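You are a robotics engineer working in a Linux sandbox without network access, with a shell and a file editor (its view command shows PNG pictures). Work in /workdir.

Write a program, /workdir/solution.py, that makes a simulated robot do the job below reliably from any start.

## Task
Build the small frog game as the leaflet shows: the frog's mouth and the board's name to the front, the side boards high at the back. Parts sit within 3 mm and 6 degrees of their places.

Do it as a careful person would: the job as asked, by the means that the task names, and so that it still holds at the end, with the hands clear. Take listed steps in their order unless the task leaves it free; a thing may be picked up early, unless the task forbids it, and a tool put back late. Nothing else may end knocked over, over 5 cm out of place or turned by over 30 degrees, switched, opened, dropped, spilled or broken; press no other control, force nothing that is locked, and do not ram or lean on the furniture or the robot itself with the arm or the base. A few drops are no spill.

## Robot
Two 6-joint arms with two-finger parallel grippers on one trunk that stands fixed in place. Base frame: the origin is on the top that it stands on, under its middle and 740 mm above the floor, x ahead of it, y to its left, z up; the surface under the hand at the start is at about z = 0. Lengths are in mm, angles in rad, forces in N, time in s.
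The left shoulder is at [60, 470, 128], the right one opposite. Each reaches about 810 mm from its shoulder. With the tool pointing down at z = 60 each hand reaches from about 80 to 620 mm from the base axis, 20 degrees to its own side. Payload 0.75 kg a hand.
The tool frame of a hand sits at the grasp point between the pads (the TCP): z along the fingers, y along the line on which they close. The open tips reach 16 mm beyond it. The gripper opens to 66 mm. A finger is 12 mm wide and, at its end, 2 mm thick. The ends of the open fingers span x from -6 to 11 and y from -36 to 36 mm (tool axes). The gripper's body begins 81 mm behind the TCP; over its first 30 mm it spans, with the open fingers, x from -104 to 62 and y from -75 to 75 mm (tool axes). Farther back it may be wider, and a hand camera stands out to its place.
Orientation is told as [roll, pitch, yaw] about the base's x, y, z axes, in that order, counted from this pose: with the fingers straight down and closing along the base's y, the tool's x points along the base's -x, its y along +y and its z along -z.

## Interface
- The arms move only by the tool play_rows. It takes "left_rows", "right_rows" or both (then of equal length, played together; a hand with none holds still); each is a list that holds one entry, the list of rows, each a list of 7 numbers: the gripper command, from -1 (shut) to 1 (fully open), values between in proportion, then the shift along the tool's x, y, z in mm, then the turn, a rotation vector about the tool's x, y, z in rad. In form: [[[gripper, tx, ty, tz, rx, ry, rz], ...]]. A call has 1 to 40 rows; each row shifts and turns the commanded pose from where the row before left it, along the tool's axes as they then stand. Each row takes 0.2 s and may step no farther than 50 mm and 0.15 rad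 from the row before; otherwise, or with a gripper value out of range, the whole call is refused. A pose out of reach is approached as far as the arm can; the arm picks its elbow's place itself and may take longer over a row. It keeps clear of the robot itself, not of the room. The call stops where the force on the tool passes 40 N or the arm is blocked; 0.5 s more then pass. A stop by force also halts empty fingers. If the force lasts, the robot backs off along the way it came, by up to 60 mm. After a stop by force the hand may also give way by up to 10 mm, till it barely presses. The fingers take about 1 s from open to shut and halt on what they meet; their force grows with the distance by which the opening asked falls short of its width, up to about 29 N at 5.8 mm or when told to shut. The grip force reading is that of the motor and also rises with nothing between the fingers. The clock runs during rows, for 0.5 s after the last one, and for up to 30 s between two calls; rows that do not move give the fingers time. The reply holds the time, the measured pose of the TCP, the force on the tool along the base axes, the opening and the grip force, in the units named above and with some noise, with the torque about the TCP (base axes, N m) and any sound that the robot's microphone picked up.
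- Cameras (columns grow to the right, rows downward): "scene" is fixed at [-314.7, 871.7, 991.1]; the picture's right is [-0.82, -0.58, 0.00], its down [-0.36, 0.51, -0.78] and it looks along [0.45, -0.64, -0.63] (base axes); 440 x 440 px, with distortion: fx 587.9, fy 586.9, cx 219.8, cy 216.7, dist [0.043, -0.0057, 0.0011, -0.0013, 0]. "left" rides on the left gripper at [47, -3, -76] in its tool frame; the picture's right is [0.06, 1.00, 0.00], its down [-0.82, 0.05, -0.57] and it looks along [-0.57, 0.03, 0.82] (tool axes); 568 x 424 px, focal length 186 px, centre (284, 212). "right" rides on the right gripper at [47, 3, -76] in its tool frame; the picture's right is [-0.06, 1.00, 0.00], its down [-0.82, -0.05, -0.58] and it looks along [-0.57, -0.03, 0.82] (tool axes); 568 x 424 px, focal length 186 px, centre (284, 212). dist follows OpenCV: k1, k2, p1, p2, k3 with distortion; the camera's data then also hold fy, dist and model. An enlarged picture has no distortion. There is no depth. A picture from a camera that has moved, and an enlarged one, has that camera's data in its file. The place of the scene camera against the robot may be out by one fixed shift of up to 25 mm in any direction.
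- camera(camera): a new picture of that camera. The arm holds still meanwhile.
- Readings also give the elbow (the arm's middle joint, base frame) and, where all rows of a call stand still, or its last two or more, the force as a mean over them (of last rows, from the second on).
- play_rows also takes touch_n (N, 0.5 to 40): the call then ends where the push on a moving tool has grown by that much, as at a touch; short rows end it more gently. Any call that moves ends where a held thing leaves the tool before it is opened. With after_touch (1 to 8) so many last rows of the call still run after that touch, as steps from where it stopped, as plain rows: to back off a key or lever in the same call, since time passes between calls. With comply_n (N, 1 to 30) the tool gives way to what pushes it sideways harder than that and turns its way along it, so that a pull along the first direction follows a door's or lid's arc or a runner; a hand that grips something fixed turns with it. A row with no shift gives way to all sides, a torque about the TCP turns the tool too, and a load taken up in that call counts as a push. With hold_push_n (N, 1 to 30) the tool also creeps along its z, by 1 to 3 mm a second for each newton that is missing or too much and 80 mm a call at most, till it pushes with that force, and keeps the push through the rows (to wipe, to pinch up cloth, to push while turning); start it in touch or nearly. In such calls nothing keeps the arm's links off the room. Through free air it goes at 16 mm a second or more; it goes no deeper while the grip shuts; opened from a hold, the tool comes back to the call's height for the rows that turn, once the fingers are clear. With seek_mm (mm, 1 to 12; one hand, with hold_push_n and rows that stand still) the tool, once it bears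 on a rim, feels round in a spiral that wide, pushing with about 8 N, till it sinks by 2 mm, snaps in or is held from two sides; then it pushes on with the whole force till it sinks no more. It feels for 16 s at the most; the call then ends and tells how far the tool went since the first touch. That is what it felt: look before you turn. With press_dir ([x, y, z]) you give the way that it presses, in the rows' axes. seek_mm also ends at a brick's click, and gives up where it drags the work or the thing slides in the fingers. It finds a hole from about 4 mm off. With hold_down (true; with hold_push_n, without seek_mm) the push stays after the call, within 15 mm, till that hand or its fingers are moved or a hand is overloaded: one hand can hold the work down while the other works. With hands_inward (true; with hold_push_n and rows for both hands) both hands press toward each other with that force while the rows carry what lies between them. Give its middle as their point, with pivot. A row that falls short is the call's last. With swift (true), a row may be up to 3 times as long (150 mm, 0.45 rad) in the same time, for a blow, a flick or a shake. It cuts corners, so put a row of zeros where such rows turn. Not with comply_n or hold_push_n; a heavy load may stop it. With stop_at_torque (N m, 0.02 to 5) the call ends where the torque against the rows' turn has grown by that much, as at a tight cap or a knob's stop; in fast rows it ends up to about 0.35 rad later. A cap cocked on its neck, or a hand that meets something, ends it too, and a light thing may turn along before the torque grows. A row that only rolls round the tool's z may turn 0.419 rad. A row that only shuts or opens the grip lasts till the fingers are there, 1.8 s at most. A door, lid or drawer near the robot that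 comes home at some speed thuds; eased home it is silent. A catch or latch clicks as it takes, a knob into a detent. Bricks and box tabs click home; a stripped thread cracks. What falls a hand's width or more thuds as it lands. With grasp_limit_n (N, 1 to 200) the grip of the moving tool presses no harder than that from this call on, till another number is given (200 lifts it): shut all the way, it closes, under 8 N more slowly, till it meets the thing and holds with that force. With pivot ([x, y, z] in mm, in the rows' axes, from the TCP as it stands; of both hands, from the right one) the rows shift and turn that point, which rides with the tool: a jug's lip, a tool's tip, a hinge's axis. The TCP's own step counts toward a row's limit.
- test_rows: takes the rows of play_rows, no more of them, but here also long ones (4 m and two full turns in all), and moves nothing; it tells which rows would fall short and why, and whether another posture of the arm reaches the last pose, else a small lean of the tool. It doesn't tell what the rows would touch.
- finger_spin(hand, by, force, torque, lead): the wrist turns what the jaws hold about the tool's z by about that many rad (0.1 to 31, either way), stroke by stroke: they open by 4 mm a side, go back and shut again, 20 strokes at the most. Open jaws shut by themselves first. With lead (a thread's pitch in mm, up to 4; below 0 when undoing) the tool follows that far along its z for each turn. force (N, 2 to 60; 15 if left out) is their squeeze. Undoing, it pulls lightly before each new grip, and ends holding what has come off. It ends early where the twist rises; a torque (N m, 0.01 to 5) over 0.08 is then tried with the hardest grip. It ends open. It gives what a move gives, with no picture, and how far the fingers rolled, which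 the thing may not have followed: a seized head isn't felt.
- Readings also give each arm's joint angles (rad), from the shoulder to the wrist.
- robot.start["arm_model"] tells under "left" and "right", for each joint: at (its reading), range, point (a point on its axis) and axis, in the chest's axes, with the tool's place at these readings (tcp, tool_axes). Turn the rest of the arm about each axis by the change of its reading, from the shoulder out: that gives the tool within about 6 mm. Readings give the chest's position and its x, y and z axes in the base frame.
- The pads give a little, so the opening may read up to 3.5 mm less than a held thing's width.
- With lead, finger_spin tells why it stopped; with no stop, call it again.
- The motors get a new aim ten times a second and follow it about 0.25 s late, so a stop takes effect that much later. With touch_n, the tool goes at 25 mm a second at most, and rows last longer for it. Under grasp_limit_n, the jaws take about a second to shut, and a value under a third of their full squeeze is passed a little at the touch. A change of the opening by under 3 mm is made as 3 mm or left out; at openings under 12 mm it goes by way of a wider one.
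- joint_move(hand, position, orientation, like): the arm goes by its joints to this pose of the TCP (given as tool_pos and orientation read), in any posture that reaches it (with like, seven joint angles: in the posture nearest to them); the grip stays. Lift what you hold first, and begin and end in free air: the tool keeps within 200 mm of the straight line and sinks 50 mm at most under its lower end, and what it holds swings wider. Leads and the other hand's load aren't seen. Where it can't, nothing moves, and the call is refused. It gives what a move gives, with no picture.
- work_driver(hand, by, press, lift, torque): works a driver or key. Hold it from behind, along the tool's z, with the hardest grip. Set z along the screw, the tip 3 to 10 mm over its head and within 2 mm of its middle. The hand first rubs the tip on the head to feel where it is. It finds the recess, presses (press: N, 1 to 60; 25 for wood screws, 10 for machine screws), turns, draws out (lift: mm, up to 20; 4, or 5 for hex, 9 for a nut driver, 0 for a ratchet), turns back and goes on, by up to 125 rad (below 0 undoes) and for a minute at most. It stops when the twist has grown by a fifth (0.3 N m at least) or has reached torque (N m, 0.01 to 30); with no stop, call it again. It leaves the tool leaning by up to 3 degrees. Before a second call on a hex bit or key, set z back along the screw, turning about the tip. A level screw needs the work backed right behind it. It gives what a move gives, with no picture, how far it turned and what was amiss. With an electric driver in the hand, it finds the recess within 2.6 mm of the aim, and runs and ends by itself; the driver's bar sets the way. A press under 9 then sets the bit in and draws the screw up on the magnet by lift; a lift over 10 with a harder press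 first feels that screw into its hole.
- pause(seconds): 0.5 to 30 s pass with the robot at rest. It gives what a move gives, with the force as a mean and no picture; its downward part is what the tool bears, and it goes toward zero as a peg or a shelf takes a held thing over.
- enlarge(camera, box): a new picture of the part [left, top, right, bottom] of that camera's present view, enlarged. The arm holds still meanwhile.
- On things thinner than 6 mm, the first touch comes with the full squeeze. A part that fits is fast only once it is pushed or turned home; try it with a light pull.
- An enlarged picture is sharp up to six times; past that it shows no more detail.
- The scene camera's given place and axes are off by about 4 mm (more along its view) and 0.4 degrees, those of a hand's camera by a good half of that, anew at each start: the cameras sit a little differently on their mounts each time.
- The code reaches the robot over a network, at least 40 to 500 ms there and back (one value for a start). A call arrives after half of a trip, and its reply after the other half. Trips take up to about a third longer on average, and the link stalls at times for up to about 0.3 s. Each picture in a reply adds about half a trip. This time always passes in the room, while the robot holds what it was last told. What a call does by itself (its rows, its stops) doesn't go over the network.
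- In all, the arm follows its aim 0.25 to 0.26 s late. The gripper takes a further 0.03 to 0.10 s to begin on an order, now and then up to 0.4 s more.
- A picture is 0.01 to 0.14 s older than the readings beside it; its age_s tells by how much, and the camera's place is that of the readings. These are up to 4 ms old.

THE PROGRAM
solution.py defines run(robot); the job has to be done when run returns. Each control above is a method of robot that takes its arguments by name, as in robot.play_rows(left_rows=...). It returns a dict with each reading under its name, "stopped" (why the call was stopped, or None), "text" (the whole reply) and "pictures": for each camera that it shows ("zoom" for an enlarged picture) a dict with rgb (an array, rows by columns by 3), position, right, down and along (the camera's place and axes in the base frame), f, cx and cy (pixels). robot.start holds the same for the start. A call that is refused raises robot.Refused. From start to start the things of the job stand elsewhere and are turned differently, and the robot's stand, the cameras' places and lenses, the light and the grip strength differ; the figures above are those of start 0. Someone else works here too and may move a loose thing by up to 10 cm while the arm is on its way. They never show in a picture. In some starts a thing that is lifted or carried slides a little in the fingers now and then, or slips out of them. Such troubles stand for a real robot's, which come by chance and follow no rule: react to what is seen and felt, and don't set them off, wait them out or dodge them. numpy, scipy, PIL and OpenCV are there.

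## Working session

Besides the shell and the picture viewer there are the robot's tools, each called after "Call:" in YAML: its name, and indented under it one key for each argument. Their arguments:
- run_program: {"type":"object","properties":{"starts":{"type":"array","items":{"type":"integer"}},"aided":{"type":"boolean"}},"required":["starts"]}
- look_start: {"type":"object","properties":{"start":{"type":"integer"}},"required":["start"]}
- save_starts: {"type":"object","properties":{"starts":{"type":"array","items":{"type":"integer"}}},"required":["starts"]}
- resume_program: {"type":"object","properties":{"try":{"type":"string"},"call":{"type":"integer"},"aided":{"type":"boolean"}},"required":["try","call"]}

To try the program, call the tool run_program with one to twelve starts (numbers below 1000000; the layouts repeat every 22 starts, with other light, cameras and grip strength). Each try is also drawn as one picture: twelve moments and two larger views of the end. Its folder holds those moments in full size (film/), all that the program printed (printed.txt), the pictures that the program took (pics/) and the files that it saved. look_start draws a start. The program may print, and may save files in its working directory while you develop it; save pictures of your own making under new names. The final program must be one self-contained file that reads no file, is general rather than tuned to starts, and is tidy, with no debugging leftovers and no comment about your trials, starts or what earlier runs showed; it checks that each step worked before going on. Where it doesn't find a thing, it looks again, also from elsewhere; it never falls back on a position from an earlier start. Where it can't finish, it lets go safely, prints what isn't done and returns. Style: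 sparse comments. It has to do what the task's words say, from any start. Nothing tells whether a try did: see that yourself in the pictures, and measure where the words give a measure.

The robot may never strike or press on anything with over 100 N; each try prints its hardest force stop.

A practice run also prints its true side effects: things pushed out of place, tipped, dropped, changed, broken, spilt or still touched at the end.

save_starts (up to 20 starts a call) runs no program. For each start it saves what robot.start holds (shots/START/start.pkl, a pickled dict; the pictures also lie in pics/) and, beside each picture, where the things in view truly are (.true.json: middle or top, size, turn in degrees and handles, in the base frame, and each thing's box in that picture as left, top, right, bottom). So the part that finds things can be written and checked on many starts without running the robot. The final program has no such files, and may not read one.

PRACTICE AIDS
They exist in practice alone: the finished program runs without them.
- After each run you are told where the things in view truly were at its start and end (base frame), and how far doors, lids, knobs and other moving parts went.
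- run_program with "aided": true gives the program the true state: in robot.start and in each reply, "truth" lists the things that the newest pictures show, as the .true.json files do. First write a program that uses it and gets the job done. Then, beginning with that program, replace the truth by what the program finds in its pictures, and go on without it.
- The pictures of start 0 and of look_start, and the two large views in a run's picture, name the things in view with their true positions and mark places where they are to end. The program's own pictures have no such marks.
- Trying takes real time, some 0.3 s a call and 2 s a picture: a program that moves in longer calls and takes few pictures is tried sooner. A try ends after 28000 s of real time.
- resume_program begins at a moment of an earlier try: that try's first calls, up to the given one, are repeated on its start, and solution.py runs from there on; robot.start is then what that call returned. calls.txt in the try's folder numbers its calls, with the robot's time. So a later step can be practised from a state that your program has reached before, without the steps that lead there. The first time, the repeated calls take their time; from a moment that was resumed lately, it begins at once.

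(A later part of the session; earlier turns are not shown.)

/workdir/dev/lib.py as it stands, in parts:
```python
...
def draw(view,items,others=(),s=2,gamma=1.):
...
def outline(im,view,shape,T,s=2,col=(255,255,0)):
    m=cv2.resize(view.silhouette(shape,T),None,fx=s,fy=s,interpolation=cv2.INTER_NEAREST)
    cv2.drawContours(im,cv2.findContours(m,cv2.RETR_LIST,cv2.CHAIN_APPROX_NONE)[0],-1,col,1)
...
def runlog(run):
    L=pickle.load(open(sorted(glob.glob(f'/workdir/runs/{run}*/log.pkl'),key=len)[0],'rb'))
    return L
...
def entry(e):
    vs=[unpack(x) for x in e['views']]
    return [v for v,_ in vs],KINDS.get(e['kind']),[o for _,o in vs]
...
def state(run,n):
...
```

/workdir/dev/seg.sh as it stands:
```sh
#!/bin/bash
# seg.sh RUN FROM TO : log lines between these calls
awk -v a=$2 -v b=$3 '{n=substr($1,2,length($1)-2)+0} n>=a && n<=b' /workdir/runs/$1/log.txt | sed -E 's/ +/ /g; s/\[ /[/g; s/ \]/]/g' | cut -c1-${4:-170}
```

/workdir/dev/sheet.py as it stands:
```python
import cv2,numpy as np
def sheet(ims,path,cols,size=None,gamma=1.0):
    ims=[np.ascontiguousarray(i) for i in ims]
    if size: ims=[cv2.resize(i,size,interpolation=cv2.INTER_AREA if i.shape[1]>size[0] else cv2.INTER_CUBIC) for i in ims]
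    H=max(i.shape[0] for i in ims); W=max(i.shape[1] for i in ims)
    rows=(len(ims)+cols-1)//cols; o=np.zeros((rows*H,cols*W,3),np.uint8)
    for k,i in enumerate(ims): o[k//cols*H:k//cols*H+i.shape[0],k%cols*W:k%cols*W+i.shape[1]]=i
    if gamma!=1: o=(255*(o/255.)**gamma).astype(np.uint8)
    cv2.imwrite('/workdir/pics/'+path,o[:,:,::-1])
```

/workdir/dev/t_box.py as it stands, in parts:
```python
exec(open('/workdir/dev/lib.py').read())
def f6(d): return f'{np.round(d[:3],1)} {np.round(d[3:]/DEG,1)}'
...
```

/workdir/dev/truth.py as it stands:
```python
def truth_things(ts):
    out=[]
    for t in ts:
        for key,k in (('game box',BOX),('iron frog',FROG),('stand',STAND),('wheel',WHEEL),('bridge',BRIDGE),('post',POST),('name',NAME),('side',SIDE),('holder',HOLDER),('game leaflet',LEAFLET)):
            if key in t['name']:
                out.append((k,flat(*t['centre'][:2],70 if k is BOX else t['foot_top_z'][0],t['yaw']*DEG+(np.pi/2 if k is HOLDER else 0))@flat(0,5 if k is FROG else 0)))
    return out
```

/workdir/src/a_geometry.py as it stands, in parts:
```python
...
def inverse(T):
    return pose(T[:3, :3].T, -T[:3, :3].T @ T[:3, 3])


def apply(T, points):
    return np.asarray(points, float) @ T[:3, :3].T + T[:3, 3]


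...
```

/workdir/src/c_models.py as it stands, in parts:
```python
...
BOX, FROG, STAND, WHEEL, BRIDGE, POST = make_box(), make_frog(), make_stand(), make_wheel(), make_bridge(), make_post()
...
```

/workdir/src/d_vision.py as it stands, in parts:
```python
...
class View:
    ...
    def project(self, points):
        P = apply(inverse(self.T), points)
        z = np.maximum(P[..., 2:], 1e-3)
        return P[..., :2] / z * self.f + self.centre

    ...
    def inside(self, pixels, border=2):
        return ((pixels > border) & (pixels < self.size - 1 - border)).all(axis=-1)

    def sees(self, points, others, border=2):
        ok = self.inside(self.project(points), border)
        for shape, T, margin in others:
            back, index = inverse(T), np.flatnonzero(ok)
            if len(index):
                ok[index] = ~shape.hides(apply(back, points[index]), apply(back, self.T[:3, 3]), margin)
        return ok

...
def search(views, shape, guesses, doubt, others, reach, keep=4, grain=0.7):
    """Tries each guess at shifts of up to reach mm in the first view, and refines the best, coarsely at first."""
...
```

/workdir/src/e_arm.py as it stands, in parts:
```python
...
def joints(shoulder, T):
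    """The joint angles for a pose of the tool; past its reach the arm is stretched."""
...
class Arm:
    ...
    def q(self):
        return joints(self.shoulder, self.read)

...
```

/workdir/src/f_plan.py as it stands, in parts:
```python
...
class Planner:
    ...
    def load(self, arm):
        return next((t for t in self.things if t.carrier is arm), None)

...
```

```bash
cd /workdir && for s in 0 2 10 11; do echo start $s; grep -E "(lead|ADMIT) mill stand|not found|SCAN" runs/024_start$s/log.txt | sed -E 's/ +/ /g' | cut -c1-150 | head -24; done; cat dev/x_disc.py
```

```text
start 0
[23] SCAN [250.6 74.5 70. ] ['frog', 'mill stand', 'paddle wheel', 'bridge', 'bridge', 'post', 'post', 'post', 'post', 'name board', 'side board', 'si
[43] lead mill stand share 0.65 n 133 fill 0.13 [527.7 14.5 0.1] | vs truth [ 141.7 -366.8 0.1] [ 0.3 -0.2 -54. ]
[43] lead mill stand share 0.58 n 167 fill 0.12 [530.1 -8.2 0. ] | vs truth [ 128.2 -348.4 0. ] [ 0.2 -0.3 -54. ]
[98] TROUBLE not found: mill stand t 298
[133] SCAN [249.7 74.5 70. ] ['mill stand']
[146] lead mill stand share 0.83 n 120 fill 0.15 [529.2 12.6 0.1] | vs truth [ 139.5 -366. 0.1] [ 0.2 0. -54.2]
[148] lead mill stand share 0.71 n 150 fill 0.18 [531.2 -7.3 -0.1] | vs truth [ 127.8 -349.7 -0.1] [ 0.3 0.1 -54.3]
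[148] lead mill stand share 0.62 n 101 fill 0.16 [534.6 181. 0.2] | vs truth [-219. 514.4 0.2] [-0.1 0.1 35.9]
[159] lead mill stand share 0.60 n 97 fill 0.19 [509.9 218.1 0.3] | vs truth [ 258.9 -534.2 0.3] [ 0.2 -0. -54.3]
[185] ADMIT mill stand share 0.90 n 470 fill 0.90 [ 475.2 -370.3 -2. ] | vs truth [-5.2 -7.3 -2. ] [-0. -0.1 1.3]
start 2
[23] SCAN [349.7 48.6 70. ] ['frog', 'mill stand', 'paddle wheel', 'bridge', 'bridge', 'post', 'post', 'post', 'post', 'name board', 'side board', 'si
[28] lead mill stand share 0.76 n 93 fill 0.18 [585.6 6.3 -0.3] | vs truth [288.1 405.8 -0.3] [ 0.1 -0. 88. ]
[40] ADMIT mill stand share 0.84 n 489 fill 0.84 [ 338. -425. -0.5] | vs truth [ 3.8 -2.3 -0.5] [-0.1 0.2 1. ]
[88] SCAN [ 342.6 -421.8 81.2] ['mill stand']
[90] lead mill stand share 0.51 n 345 fill 0.79 [ 342.4 -417.4 -0.4] | vs truth [ 6. -2.3 -0.4] [ 0.2 -0.2 0.8]
[114] lead mill stand share 0.68 n 86 fill 0.15 [585.1 16.2 -0.2] | vs truth [364.9 341.4 -0.2] [-0.2 -0.1 75.8]
[127] lead mill stand share 0.68 n 93 fill 0.22 [585.6 11. -0.2] | vs truth [363.8 336.4 -0.2] [-0. 0. 75.9]
[145] lead mill stand share 0.58 n 87 fill 0.68 [ 85.1 382.6 -0. ] | vs truth [ -6.1 838. -0. ] [-0.1 -0. 26.7]
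[163] TROUBLE not found: mill stand t 360
[167] SCAN [348.9 48.5 70. ] ['mill stand']
[172] lead mill stand share 0.81 n 114 fill 0.18 [572.4 269.2 -0.1] | vs truth [426.7 587.1 -0.1] [-0.1 -0.1 76.1]
[181] lead mill stand share 0.74 n 67 fill 0.18 [583.8 34.1 0.2] | vs truth [368.8 358.9 0.2] [ 0.1 0.1 75.7]
[185] lead mill stand share 0.62 n 65 fill 0.64 [ 17.8 381.9 0.1] | vs truth [-70.7 857.1 0.1] [ -0.1 0. -18. ]
[231] lead mill stand share 0.58 n 432 fill 0.86 [ 333.3 -420.1 -0.6] | vs truth [-3.5 -2.1 -0.6] [ 0.1 -0.6 0.6]
[231] ADMIT mill stand share 0.87 n 422 fill 0.90 [ 337.9 -418.6 -1.1] | vs truth [ 1.4 -2. -1.1] [0.3 0.4 0.8]
start 10
[23] SCAN [334.6 32.3 70. ] ['frog', 'mill stand', 'paddle wheel', 'bridge', 'bridge', 'post', 'post', 'post', 'post', 'name board', 'side board', 'si
[38] lead mill stand share 0.68 n 61 fill 0.13 [578.2 -43.9 -0.2] | vs truth [ -91.6 -286.2 -0.2] [ -0.1 -0. -85.6]
[50] lead mill stand share 0.91 n 260 fill 0.67 [ 460.1 -322.6 -0. ] | vs truth [-1.8 -1.7 -0. ] [-0.1 0.6 0.7]
[60] lead mill stand share 0.74 n 80 fill 0.16 [579.6 158.4 -0. ] | vs truth [ -75.3 -487.8 -0. ] [ 0.1 -0.1 -85.2]
[63] lead mill stand share 0.59 n 70 fill 0.10 [577.6 -41.6 0.3] | vs truth [ -90.8 -288.4 0.3] [ -0.1 0. -85.3]
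[71] lead mill stand share 0.63 n 94 fill 0.19 [579.7 167.3 0. ] | vs truth [ -74.7 -496.7 0. ] [ 0. -0. -85.1]
[71] lead mill stand share 0.55 n 53 fill 0.17 [602.7 183.8 0.1] | vs truth [ 96.2 515.1 0.1] [-0. 0.1 4.9]
[76] lead mill stand share 0.64 n 85 fill 0.78 [ 99.7 390.4 0. ] | vs truth [-422.9 677.1 0. ] [ 0. 0. 50.1]
[83] lead mill stand share 0.80 n 427 fill 0.63 [ 464.4 -322.9 -1.2] | vs truth [ 2.6 -1.7 -1.2] [-0. -0.5 0.8]
[117] TROUBLE not found: mill stand t 385
[150] SCAN [333.2 31.4 70. ] ['mill stand']
[163] lead mill stand share 0.79 n 61 fill 0.14 [577. -63.5 -0. ] | vs truth [ -92.1 -266.6 -0. ] [ -0.1 0.1 -85.3]
[177] lead mill stand share 0.63 n 94 fill 0.20 [579.1 164.8 -0.1] | vs truth [ -74.3 -494.2 -0.1] [ -0. 0.1 -85.5]
[194] lead mill stand share 0.58 n 305 fill 0.89 [ 456.3 -319.7 -1. ] | vs truth [-5.8 0.8 -1. ] [-0.2 -0.2 -0. ]
[220] ADMIT mill stand share 0.73 n 504 fill 0.84 [ 459.6 -321.5 -3.2] | vs truth [ 2.3 0.7 -3.2] [ 0.5 -0. -0.1]
start 11
[23] SCAN [356.1 26.4 70. ] ['frog', 'mill stand', 'paddle wheel', 'bridge', 'bridge', 'post', 'post', 'post', 'post', 'name board', 'side board', 'si
[44] lead mill stand share 0.74 n 395 fill 0.82 [ 596.7 -360.5 0.7] | vs truth [ 2. -6.5 0.7] [-0.5 0.3 -1. ]
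[44] lead mill stand share 0.74 n 395 fill 0.82 [ 596.6 -360.5 0.8] | vs truth [ 2. -6.5 0.8] [-0.6 0.3 -1. ]
[81] lead mill stand share 0.79 n 377 fill 0.75 [ 598.1 -360.9 0.4] | vs truth [ 2.4 -8. 0.4] [-0.3 -0.4 -0.5]
[87] TROUBLE not found: mill stand, side board t 315
[152] SCAN [325.7 35.3 70. ] ['mill stand', 'side board']
[206] lead mill stand share 0.67 n 47 fill 0.28 [-2.6 92. 0. ] | vs truth [ 94.2 738.7 0. ] [ 0.1 0. 47. ]
[220] ADMIT mill stand share 0.79 n 518 fill 0.83 [ 592.9 -363.6 -2.1] | vs truth [-2.5 -4.8 -2.1] [-0.4 -0.1 -1.1]
import sys; sys.path.insert(0,'/workdir/dev')
from lib import *
import lib
runs=sorted(r.split('/')[-1] for r in glob.glob('/workdir/runs/021_*') if '14' not in r)+['017_start1','017_start2','017_start4']
def go(run,verbose=False,fallen=False):
    L=pickle.load(open(f'/workdir/runs/{run}/log.pkl','rb')); s=int(run.split('start')[1]); TT=truth_things(ALL[s]); t0=time.time()
    W=Surveyor(FakeRobot(s)); txt=[]; n=0
    for i,e in enumerate(L):
        if e['tag']!='tile': continue
        (v,),_,(oth,)=entry(e); W.box.put_box(e['box']); n+=1
        if n==1: W.things.append(Thing(LEAFLET,dict(e['known'])['leaflet']))
        rest=oth[2:]
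        W.blockers=lambda subject,arm,margin=0:[(t.kind.bulk,t.T,margin+(t.kind not in (BOX,HOLDER))) for t in W.known(subject)]+rest
        def admit(view,others,kind,fit):
            c=[(np.linalg.norm(d[:3]),np.linalg.norm(d[3:])/DEG,K) for K,U in TT if K.tint for k in range(K.turns) for d in [difference(U@flat(0,0,0,2*np.pi*k/K.turns),fit.T)]]
            fill=view.fill(kind,fit.T,others); before=W.missing(kind)[:1]
            r=Surveyor.admit(W,view,others,kind,fit)
            if r: c=[(np.linalg.norm(d[:3]),np.linalg.norm(d[3:])/DEG,K) for K,U in TT if K.tint for k in range(K.turns) for d in [difference(U@flat(0,0,0,2*np.pi*k/K.turns),before[0].T)]]
            b=min(c,key=lambda c:c[0]+c[1]*.3); good=b[0]<14 and b[1]<8 and b[2] is kind
            ST.append((run,i,kind.name,r,good,fit.share,fit.count,fill,fit.T))
            if r and not good or verbose: txt.append(f'#{i} {"ADMIT" if r else "no"} {kind.name} sh {fit.share:.2f} n {fit.count} fill {fill:.2f} -> {b[2].name} {b[0]:.0f}mm {b[1]:.0f}deg')
            return r
        W.admit=admit
        W.discover(None,v,fallen)
    print(run,'missing',[t.kind.name for t in W.missing()],f'{time.time()-t0:.0f}s',*txt,sep='\n   ' if txt else ' ',flush=True)
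ST=[]
if __name__=='__main__':
    for run in runs[int(sys.argv[1])::2]: go(run)
    pickle.dump(ST,open(f'/tmp/st{sys.argv[1]}.pkl','wb'))
```

```bash
cd /workdir && for x in "10 50 52" "10 83 85" "11 44 46" "11 81 82" "2 88 94"; do set -- $x; echo "--- $x"; dev/seg.sh 024_start$1 $2 $3 140; done; python - <<'E'
exec(open('dev/lib.py').read())
ims=[]
for s,calls in ((10,(50,83)),(11,(44,81)),(2,(90,)),(0,range(23,99))):
    L=runlog(f'024_start{s}')
    for i,e in enumerate(L):
        if e['tag']=='tile' and e['call'] in calls:
            (v,),_,(o,)=entry(e); U=[T for k,T in truth_things(e['truth']) if k is STAND]
            if not U or not v.inside(v.project(U[0][:3,3]),-10): continue
            im=draw(v,[],s=1); outline(im,v,STAND.shape,U[0],s=1)
            upper=STAND.bulk.skin[STAND.bulk.skin[:,2]>=21]
            for sh,T,m in o:
                if v.sees(apply(U[0],upper),[(sh,T,m)]).mean()<1: outline(im,v,sh,T,s=1,col=(255,0,0))
            cv2.putText(im,f"{s} #{i} {v.sees(apply(U[0],upper),o).mean():.2f}",(4,16),0,.55,(255,255,255),2); ims.append(im)
sheet(ims[:9],'a.png',3)
E
```

```text
--- 10 50 52
[50] #22 tile right [471.9 -311.7 263.3] []
[50] ADMIT post share 0.86 n 274 fill 0.96 [546. -371.7 0.2] | vs truth [-1.2 0.2 0.2] [-0.3 0.2 0.8]
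[50] lead post share 0.87 n 297 fill 0.96 [488.3 -446.4 0.8] | vs truth [-0.4 -0.4 0.8] [0.1 0.2 0.9]
[50] lead mill stand share 0.91 n 260 fill 0.67 [460.1 -322.6 -0.] | vs truth [-1.8 -1.7 -0.] [-0.1 0.6 0.7]
[51] travel right [429.4 -343.9 190.3] off [1.6 1.7 1.1] [-0.9 0.4 0.2]
[52] #23 tile right [449.6 -395. 259.8] []
--- 10 83 85
[83] #36 tile right [457.8 -211.4 313.5] []
[83] lead mill stand share 0.80 n 427 fill 0.63 [464.4 -322.9 -1.2] | vs truth [2.6 -1.7 -1.2] [-0. -0.5 0.8]
[84] travel left [296.8 295.9 232.7] off [-1.7 -0.5 2.3] [0.4 -0.4 -0.1]
[85] #37 tile left [321.3 298.5 313.6] []
--- 11 44 46
[44] #20 tile right [426.9 -245.2 261.2] []
[44] ADMIT post share 0.94 n 253 fill 0.96 [478.2 -316.7 1.3] | vs truth [5.5 -2.9 1.3] [0. -0.3 -0.4]
[44] lead mill stand share 0.74 n 395 fill 0.82 [596.7 -360.5 0.7] | vs truth [2. -6.5 0.7] [-0.5 0.3 -1.]
[44] lead mill stand share 0.74 n 395 fill 0.82 [596.6 -360.5 0.8] | vs truth [2. -6.5 0.8] [-0.6 0.3 -1.]
[44] lead bridge share 0.54 n 70 fill 0.90 [509.7 -371.9 0.1] | vs truth [-199.5 39.9 0.1] [-0.1 0.1 -75.9]
[45] travel right [563.2 -406.1 185.4] off [-0.7 4.8 0.6] [-0.4 -0.6 0.6]
[46] #21 tile right [592.1 -397.1 267.9] []
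--- 11 81 82
[81] #38 tile right [459.8 -451.2 311.1] []
[81] lead mill stand share 0.79 n 377 fill 0.75 [598.1 -360.9 0.4] | vs truth [2.4 -8. 0.4] [-0.3 -0.4 -0.5]
[82] travel right [181.9 -469.9 241.7] off [1.4 -1.1 -3.3] [1.5 -0.1 0.4]
--- 2 88 94
[88] grip right 66.0 -> 66.1
[88] SCAN [342.6 -421.8 81.2] ['mill stand']
[89] travel right [332.1 -364.1 233.2] off [-0.7 -3.8 1.3] [0.9 0. 0.3]
[90] #30 tile right [340. -388.5 317.1] []
[90] lead mill stand share 0.51 n 345 fill 0.79 [342.4 -417.4 -0.4] | vs truth [6. -2.3 -0.4] [0.2 -0.2 0.8]
[91] travel right [360. -422.1 144.1] off [1.1 -2.8 1.4] [-0.2 0.2 0.1]
[92] #31 tile right [370.1 -482.4 207.2] []
[93] travel right [340.7 -347. 121.] off [-0.4 1.5 0.5] [0. 0.1 -0.2]
[94] #32 tile right [321.2 -346.4 206.7] []
```

View /workdir/pics/a.png

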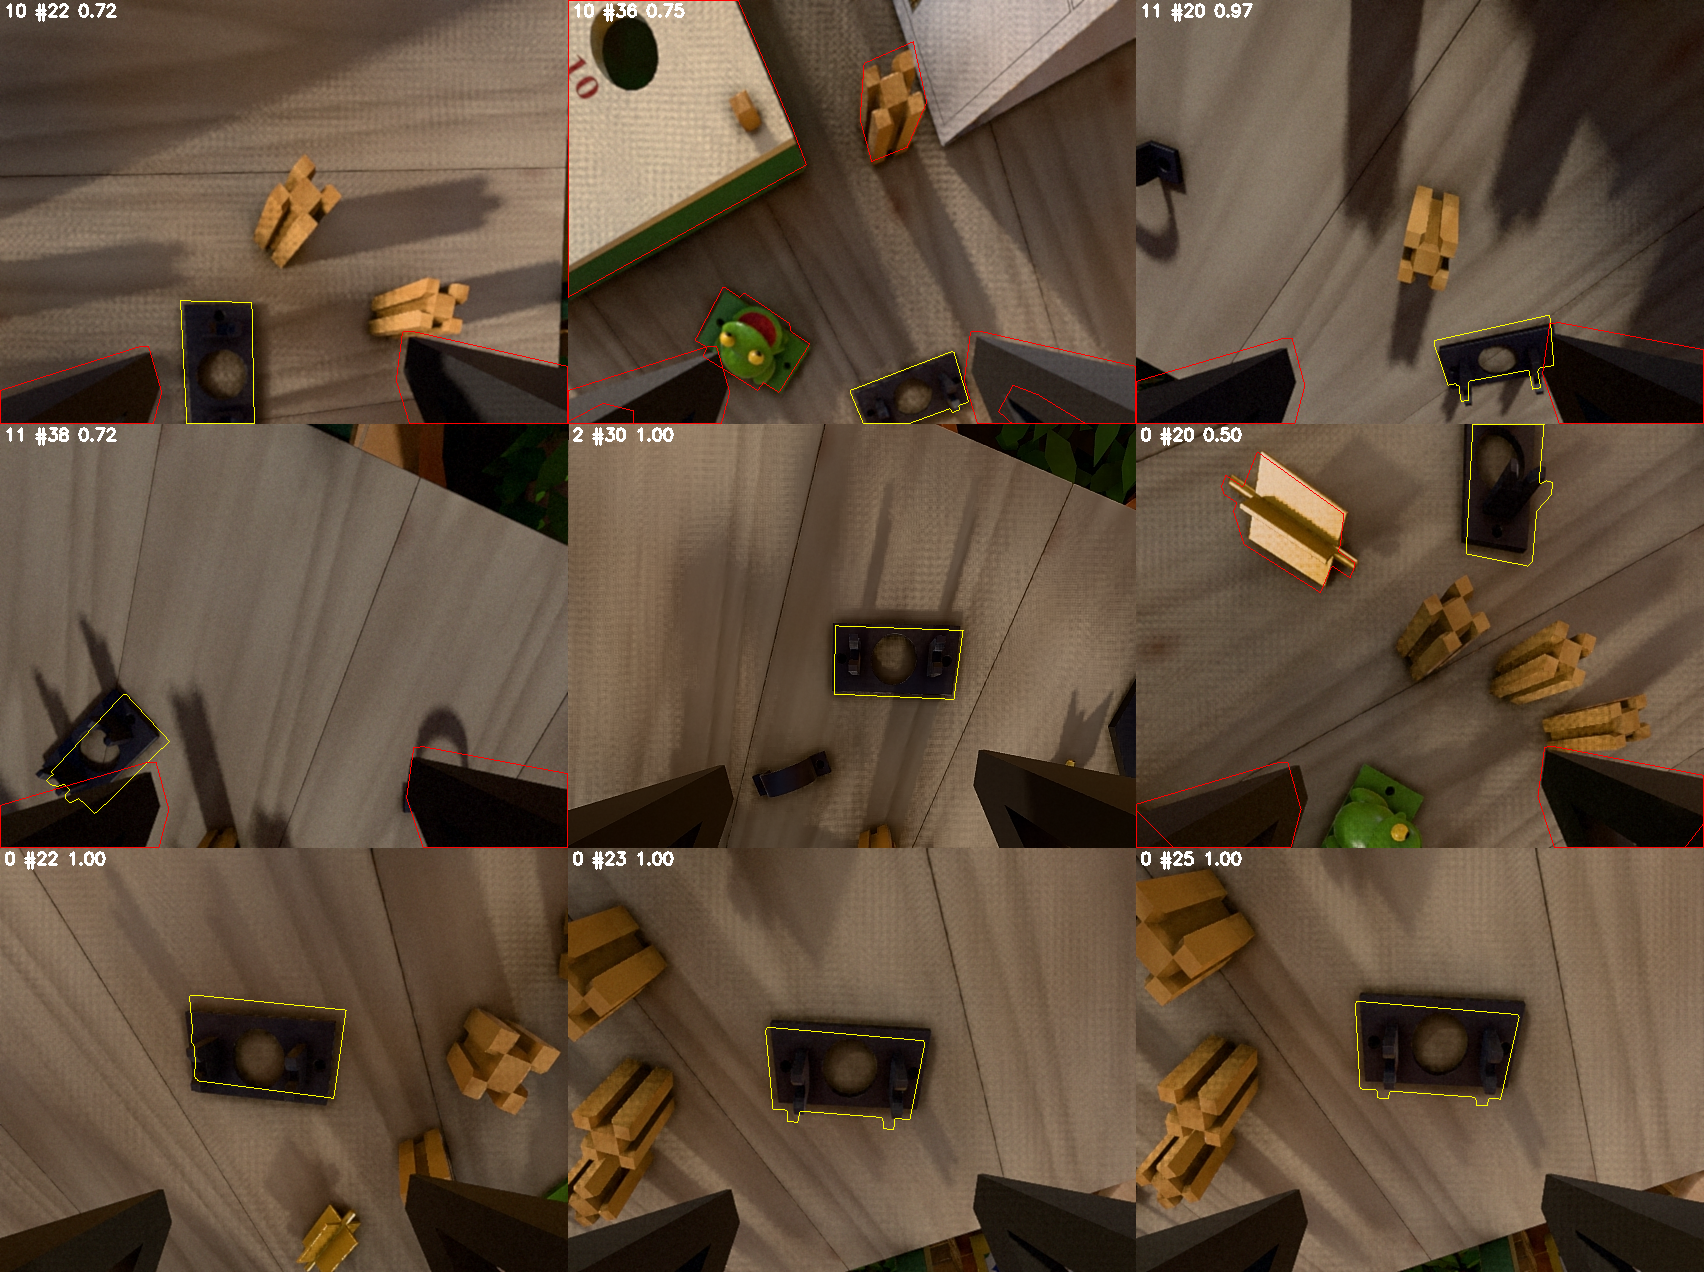

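```bash
cd /workdir && cat > /tmp/q4.py <<'E'
exec(open('dev/lib.py').read())
R=[]
for d in sorted(glob.glob('runs/024_start*')+glob.glob('runs/022_start*')):
    L=pickle.load(open(d+'/log.pkl','rb')); W=state(d[5:],min(pickle.load(open(d+'/states.pkl','rb')))); side=None; q=None
    for ln in open(d+'/log.txt'):
        if m:=re.search(r'PLAN .* (left|right) from',ln): arm=W.arms[m[1]=='right']
        if m:=re.search(r'#(\d+) (sight_standing|sight_held)',ln):
            e=L[int(m[1])]; q=joints(arm.shoulder,e['views'][-1]['T']@inverse(arm.mount)); tag=m[2]
        if 'travel' in ln: q=None
        if (m:=re.search(r'settle ([\d.]+)/([\d.]+)',ln)) and q is not None: R.append((q[4],q[2],float(m[1])/float(m[2])))
R=np.array(R); print(len(R))
for j,bins in ((0,(0,.45,.6,.8,1,1.3,1.6,2.2)),(1,(0,.7,1,1.4,1.8,2.2,2.6,3))):
  for a,b in zip(bins,bins[1:]):
    x=R[(R[:,j]>a)&(R[:,j]<=b),2]
    if len(x): print('q4' if j==0 else 'q2',a,b,len(x),np.mean(x>1).round(2),np.percentile(x,[50,90,100]))
E
python /tmp/q4.py
```

```text
675
q4 0.45 0.6 1 1.0 [2. 2. 2.]
q4 0.6 0.8 13 0.15 [0.67 1.47 2.93]
q4 0.8 1 32 0.06 [0.67 1.   1.3 ]
q4 1 1.3 241 0.02 [0.65 0.93 1.33]
q4 1.3 1.6 310 0.06 [0.65 0.95 2.87]
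q4 1.6 2.2 78 0.09 [0.7 1.  2.4]
q2 0 0.7 9 0.33 [0.8  1.33 1.45]
q2 0.7 1 96 0.09 [0.7 1.  2.4]
q2 1 1.4 239 0.07 [0.65 1.   2.87]
q2 1.4 1.8 145 0.01 [0.6 0.9 1.6]
q2 1.8 2.2 104 0.02 [0.6  0.94 2.  ]
q2 2.2 2.6 80 0.02 [0.67 0.95 1.13]
q2 2.6 3 2 0.5 [1.59 2.67 2.93]
```

```bash
cd /workdir && wc -l src/*.py dev/*.py && cat src/a_geometry.py src/b_shapes.py
```

```text
    92 src/a_geometry.py
   107 src/b_shapes.py
   141 src/c_models.py
   228 src/d_vision.py
   288 src/e_arm.py
   257 src/f_plan.py
   154 src/g_sight.py
   191 src/h_survey.py
   282 src/i_work.py
     3 dev/_state.py
    35 dev/aid.py
    38 dev/base0.py
    16 dev/dbg1.py
    15 dev/dbg2.py
    40 dev/dry.py
    59 dev/ex1.py
   109 dev/hook.py
    53 dev/kin0.py
    90 dev/lib.py
    30 dev/models.py
     5 dev/resume.py
     9 dev/sheet.py
     6 dev/sub.py
    12 dev/t_box.py
     7 dev/truth.py
    24 dev/x_box.py
    24 dev/x_col.py
     9 dev/x_col2.py
    29 dev/x_disc.py
    18 dev/x_fric.py
    22 dev/x_hyst.py
    31 dev/x_insert.py
    20 dev/x_near.py
    18 dev/x_scan.py
    11 dev/x_short.py
     5 dev/x_sq.py
     3 dev/x_survey.py
  2481 total
"""Builds the small frog game with two arms, guided by the hand cameras."""
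import functools
import itertools
import re

import cv2
import numpy as np
from scipy.sparse.csgraph import dijkstra
from scipy.spatial import ConvexHull
from scipy.spatial.transform import Rotation

DEG = np.pi / 180
EX, EY, EZ = np.eye(3)
DOWN = np.diag([-1.0, 1.0, -1.0])


# ---------------------------------------------------------------- geometry

def turn(vector):
    return cv2.Rodrigues(np.array(vector, float))[0]


def turn_vector(R):
    return Rotation.from_matrix(R[:3, :3]).as_rotvec()


def pose(R=None, p=(0, 0, 0)):
    T = np.eye(4)
    if R is not None:
        T[:3, :3] = R
    T[:3, 3] = p
    return T


def flat(x, y, z=0.0, yaw=0.0):
    return pose(turn(EZ * yaw), (x, y, z))


def inverse(T):
    return pose(T[:3, :3].T, -T[:3, :3].T @ T[:3, 3])


def apply(T, points):
    return np.asarray(points, float) @ T[:3, :3].T + T[:3, 3]


def shifted(T, offset):
    return pose(T[:3, :3], T[:3, 3] + offset)


def backed(T, distance):
    return shifted(T, -distance * T[:3, 2])


def step(v):
    return pose(turn(v[3:]), v[:3])


def difference(A, B):
    D = inverse(A) @ B
    return np.concatenate([D[:3, 3], turn_vector(D)])


def near(A, B, distance, angle):
    return np.linalg.norm(A[:3, 3] - B[:3, 3]) < distance and np.sum(A[:3, :3] * B[:3, :3]) > 1 + 2 * np.cos(angle)


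def pivoted(T, R, point):
    return pose(R, point - R @ point) @ T


def adjoint(T):
    """Carries a small step in the frame T over to the frame that T is given in."""
    R = T[:3, :3]
    return np.block([[R, np.cross(T[:3, 3], R.T).T], [np.zeros((3, 3)), R]])


def spread(*sigma):
    return np.diag(np.square(sigma))


def unit(v):
    return v / np.maximum(np.linalg.norm(v, axis=-1, keepdims=True), 1e-9)


def yaw_of(T):
    return np.arctan2(T[1, 0] - T[0, 1], T[0, 0] + T[1, 1])


def lean_of(T):
    return np.arccos(np.clip(T[2, 2], -1, 1))


# ------------------------------------------------------------------ shapes

class Shape:
    """A body made of convex solids, with sample points on its edges and on the rims of its holes.
    A pale one shows only by its outline, and is lighter and less green than what is round it."""

    def __init__(self, solids, holes=(), spacing=2.0, pale=False):
        self.solids, self.pale = [np.array(s, float) for s in solids], pale
        self.corners = np.vstack(self.solids)
        hulls = [ConvexHull(s) for s in self.solids]
        planes = [np.unique(np.round(h.equations, 5), axis=0) for h in hulls]
        self.planes = np.vstack(planes)
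        self.first = np.cumsum([0] + [len(p) for p in planes[:-1]])
        rows = []
        for hull in hulls:
            for i, neighbours in enumerate(hull.neighbors):
                for k, j in enumerate(neighbours):
                    n1, n2 = hull.equations[[i, j], :3]
                    if i < j and n1 @ n2 < 0.9999:
                        a, b = hull.points[np.delete(hull.simplices[i], k)]
                        rows += self._along(a, b, n1, n2, spacing)
        rows = np.array(rows)
        P, n1, n2 = rows[:, :3], rows[:, 6:9], rows[:, 9:12]
        rows = list(rows[(self.distance(P + 0.3 * n1 - 0.05 * n2) > 0) & (self.distance(P + 0.3 * n2 - 0.05 * n1) > 0)])
        count = len(rows)
        for x, y, z, r, depth in holes:
            rim = ring(x, y, z, r, 24)
            for a, b in zip(rim, np.roll(rim, -1, axis=0)):
                wall = unit([x, y, z] - (a + b) / 2)
                rows += self._along(a, b, wall, EZ, spacing / 2)
                rows += self._along(a - depth * EZ, b - depth * EZ, wall, -EZ, spacing / 2, depth, 2 * r)
        rows = np.array(rows)
        self.P, self.tangent, self.n1, self.n2 = (rows[:, k:k + 3] for k in (0, 3, 6, 9))
        self.depth, self.bore = rows[:, 12], rows[:, 13]
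        self.sharp = (np.arange(len(rows)) < count) & (np.sum(self.n1 * self.n2, axis=1) < 0.75) & (not pale)
        self.middle = (self.corners.min(0) + self.corners.max(0)) / 2
        self.radius = np.linalg.norm(self.corners - self.middle, axis=1).max()
        self.skin = np.vstack([self.corners, self.P])

    @staticmethod
    def _along(a, b, n1, n2, spacing, depth=0, bore=1):
        n = max(1, round(np.linalg.norm((b - a) / spacing)))
        return [[*(a + (b - a) * (i + 0.5) / n), *unit(b - a), *n1, *n2, depth, bore] for i in range(n)]

    def distance(self, points):
        """A lower bound of the points' distance; negative inside."""
        d = points @ self.planes[:, :3].T + self.planes[:, 3]
        return np.maximum.reduceat(d, self.first, axis=1).min(axis=1)

    def hides(self, points, eye, margin=-0.15):
        start = (points @ self.planes[:, :3].T + self.planes[:, 3] - margin).astype(np.float32)
        rate = (self.planes[:, :3] @ eye + self.planes[:, 3] - margin).astype(np.float32) - start
        t = -start / np.where(np.abs(rate) < 1e-6, 1e-6, rate)
        enter = np.maximum.reduceat(np.where(rate <= -1e-6, t, 0), self.first, axis=1)
        leave = np.minimum.reduceat(np.where(rate > -1e-6, t, 1), self.first, axis=1)
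        return (np.maximum(enter, 0) < np.minimum(leave, 1)).any(axis=1)


class Room:
    """The table and a set of obstacles, each a shape with its pose."""

    def __init__(self, items):
        self.items = [(shape, inverse(T), apply(T, shape.skin)) for shape, T in items]
        self.low = np.array([skin.min(0) for _, _, skin in self.items])
        self.high = np.array([skin.max(0) for _, _, skin in self.items])

    def distance(self, points):
        return np.min([shape.distance(apply(into, points)) for shape, into, _ in self.items], axis=0)

    def clearance(self, shape, T, least=30.0, table=True):
        points, back = apply(T, shape.skin), inverse(T)
        low, high = points.min(0), points.max(0)
        least = min(least, low[2]) if table else least
        near = max(least, 0)
        for i in np.flatnonzero(((self.low < high + near) & (self.high > low - near)).all(axis=1)):
            other, into, skin = self.items[i]
            least = min(least, other.distance(apply(into, points)).min(), shape.distance(apply(back, skin)).min())
        return least


def block(xs, ys, zs):
    return np.array(list(itertools.product(xs, ys, zs)), float)


def ring(x, y, z, r, n=16):
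    a = np.arange(n) * 2 * np.pi / n
    return np.stack([x + r * np.cos(a), y + r * np.sin(a), np.full(n, z)], axis=1)


def drum(x, y, zs, r, n=8):
    return np.vstack([ring(x, y, z, r, n) for z in zs])


def slab(outline, half):
    """An outline in x and z, drawn out along y."""
    return np.array([(x, y, z) for x, z in outline for y in (-half, half)], float)


def egg(centre, radii, pitch=0.0):
    ball = np.vstack([ring(0, 0, np.sin(a), np.cos(a), 16) for a in np.linspace(-1.2, 1.2, 7)] + [EZ, -EZ])
    return apply(pose(turn(EX * pitch), centre), ball * radii)


def around(solids, count):
    return [apply(flat(0, 0, 0, 2 * np.pi * k / count), s) for k in range(count) for s in solids]
```

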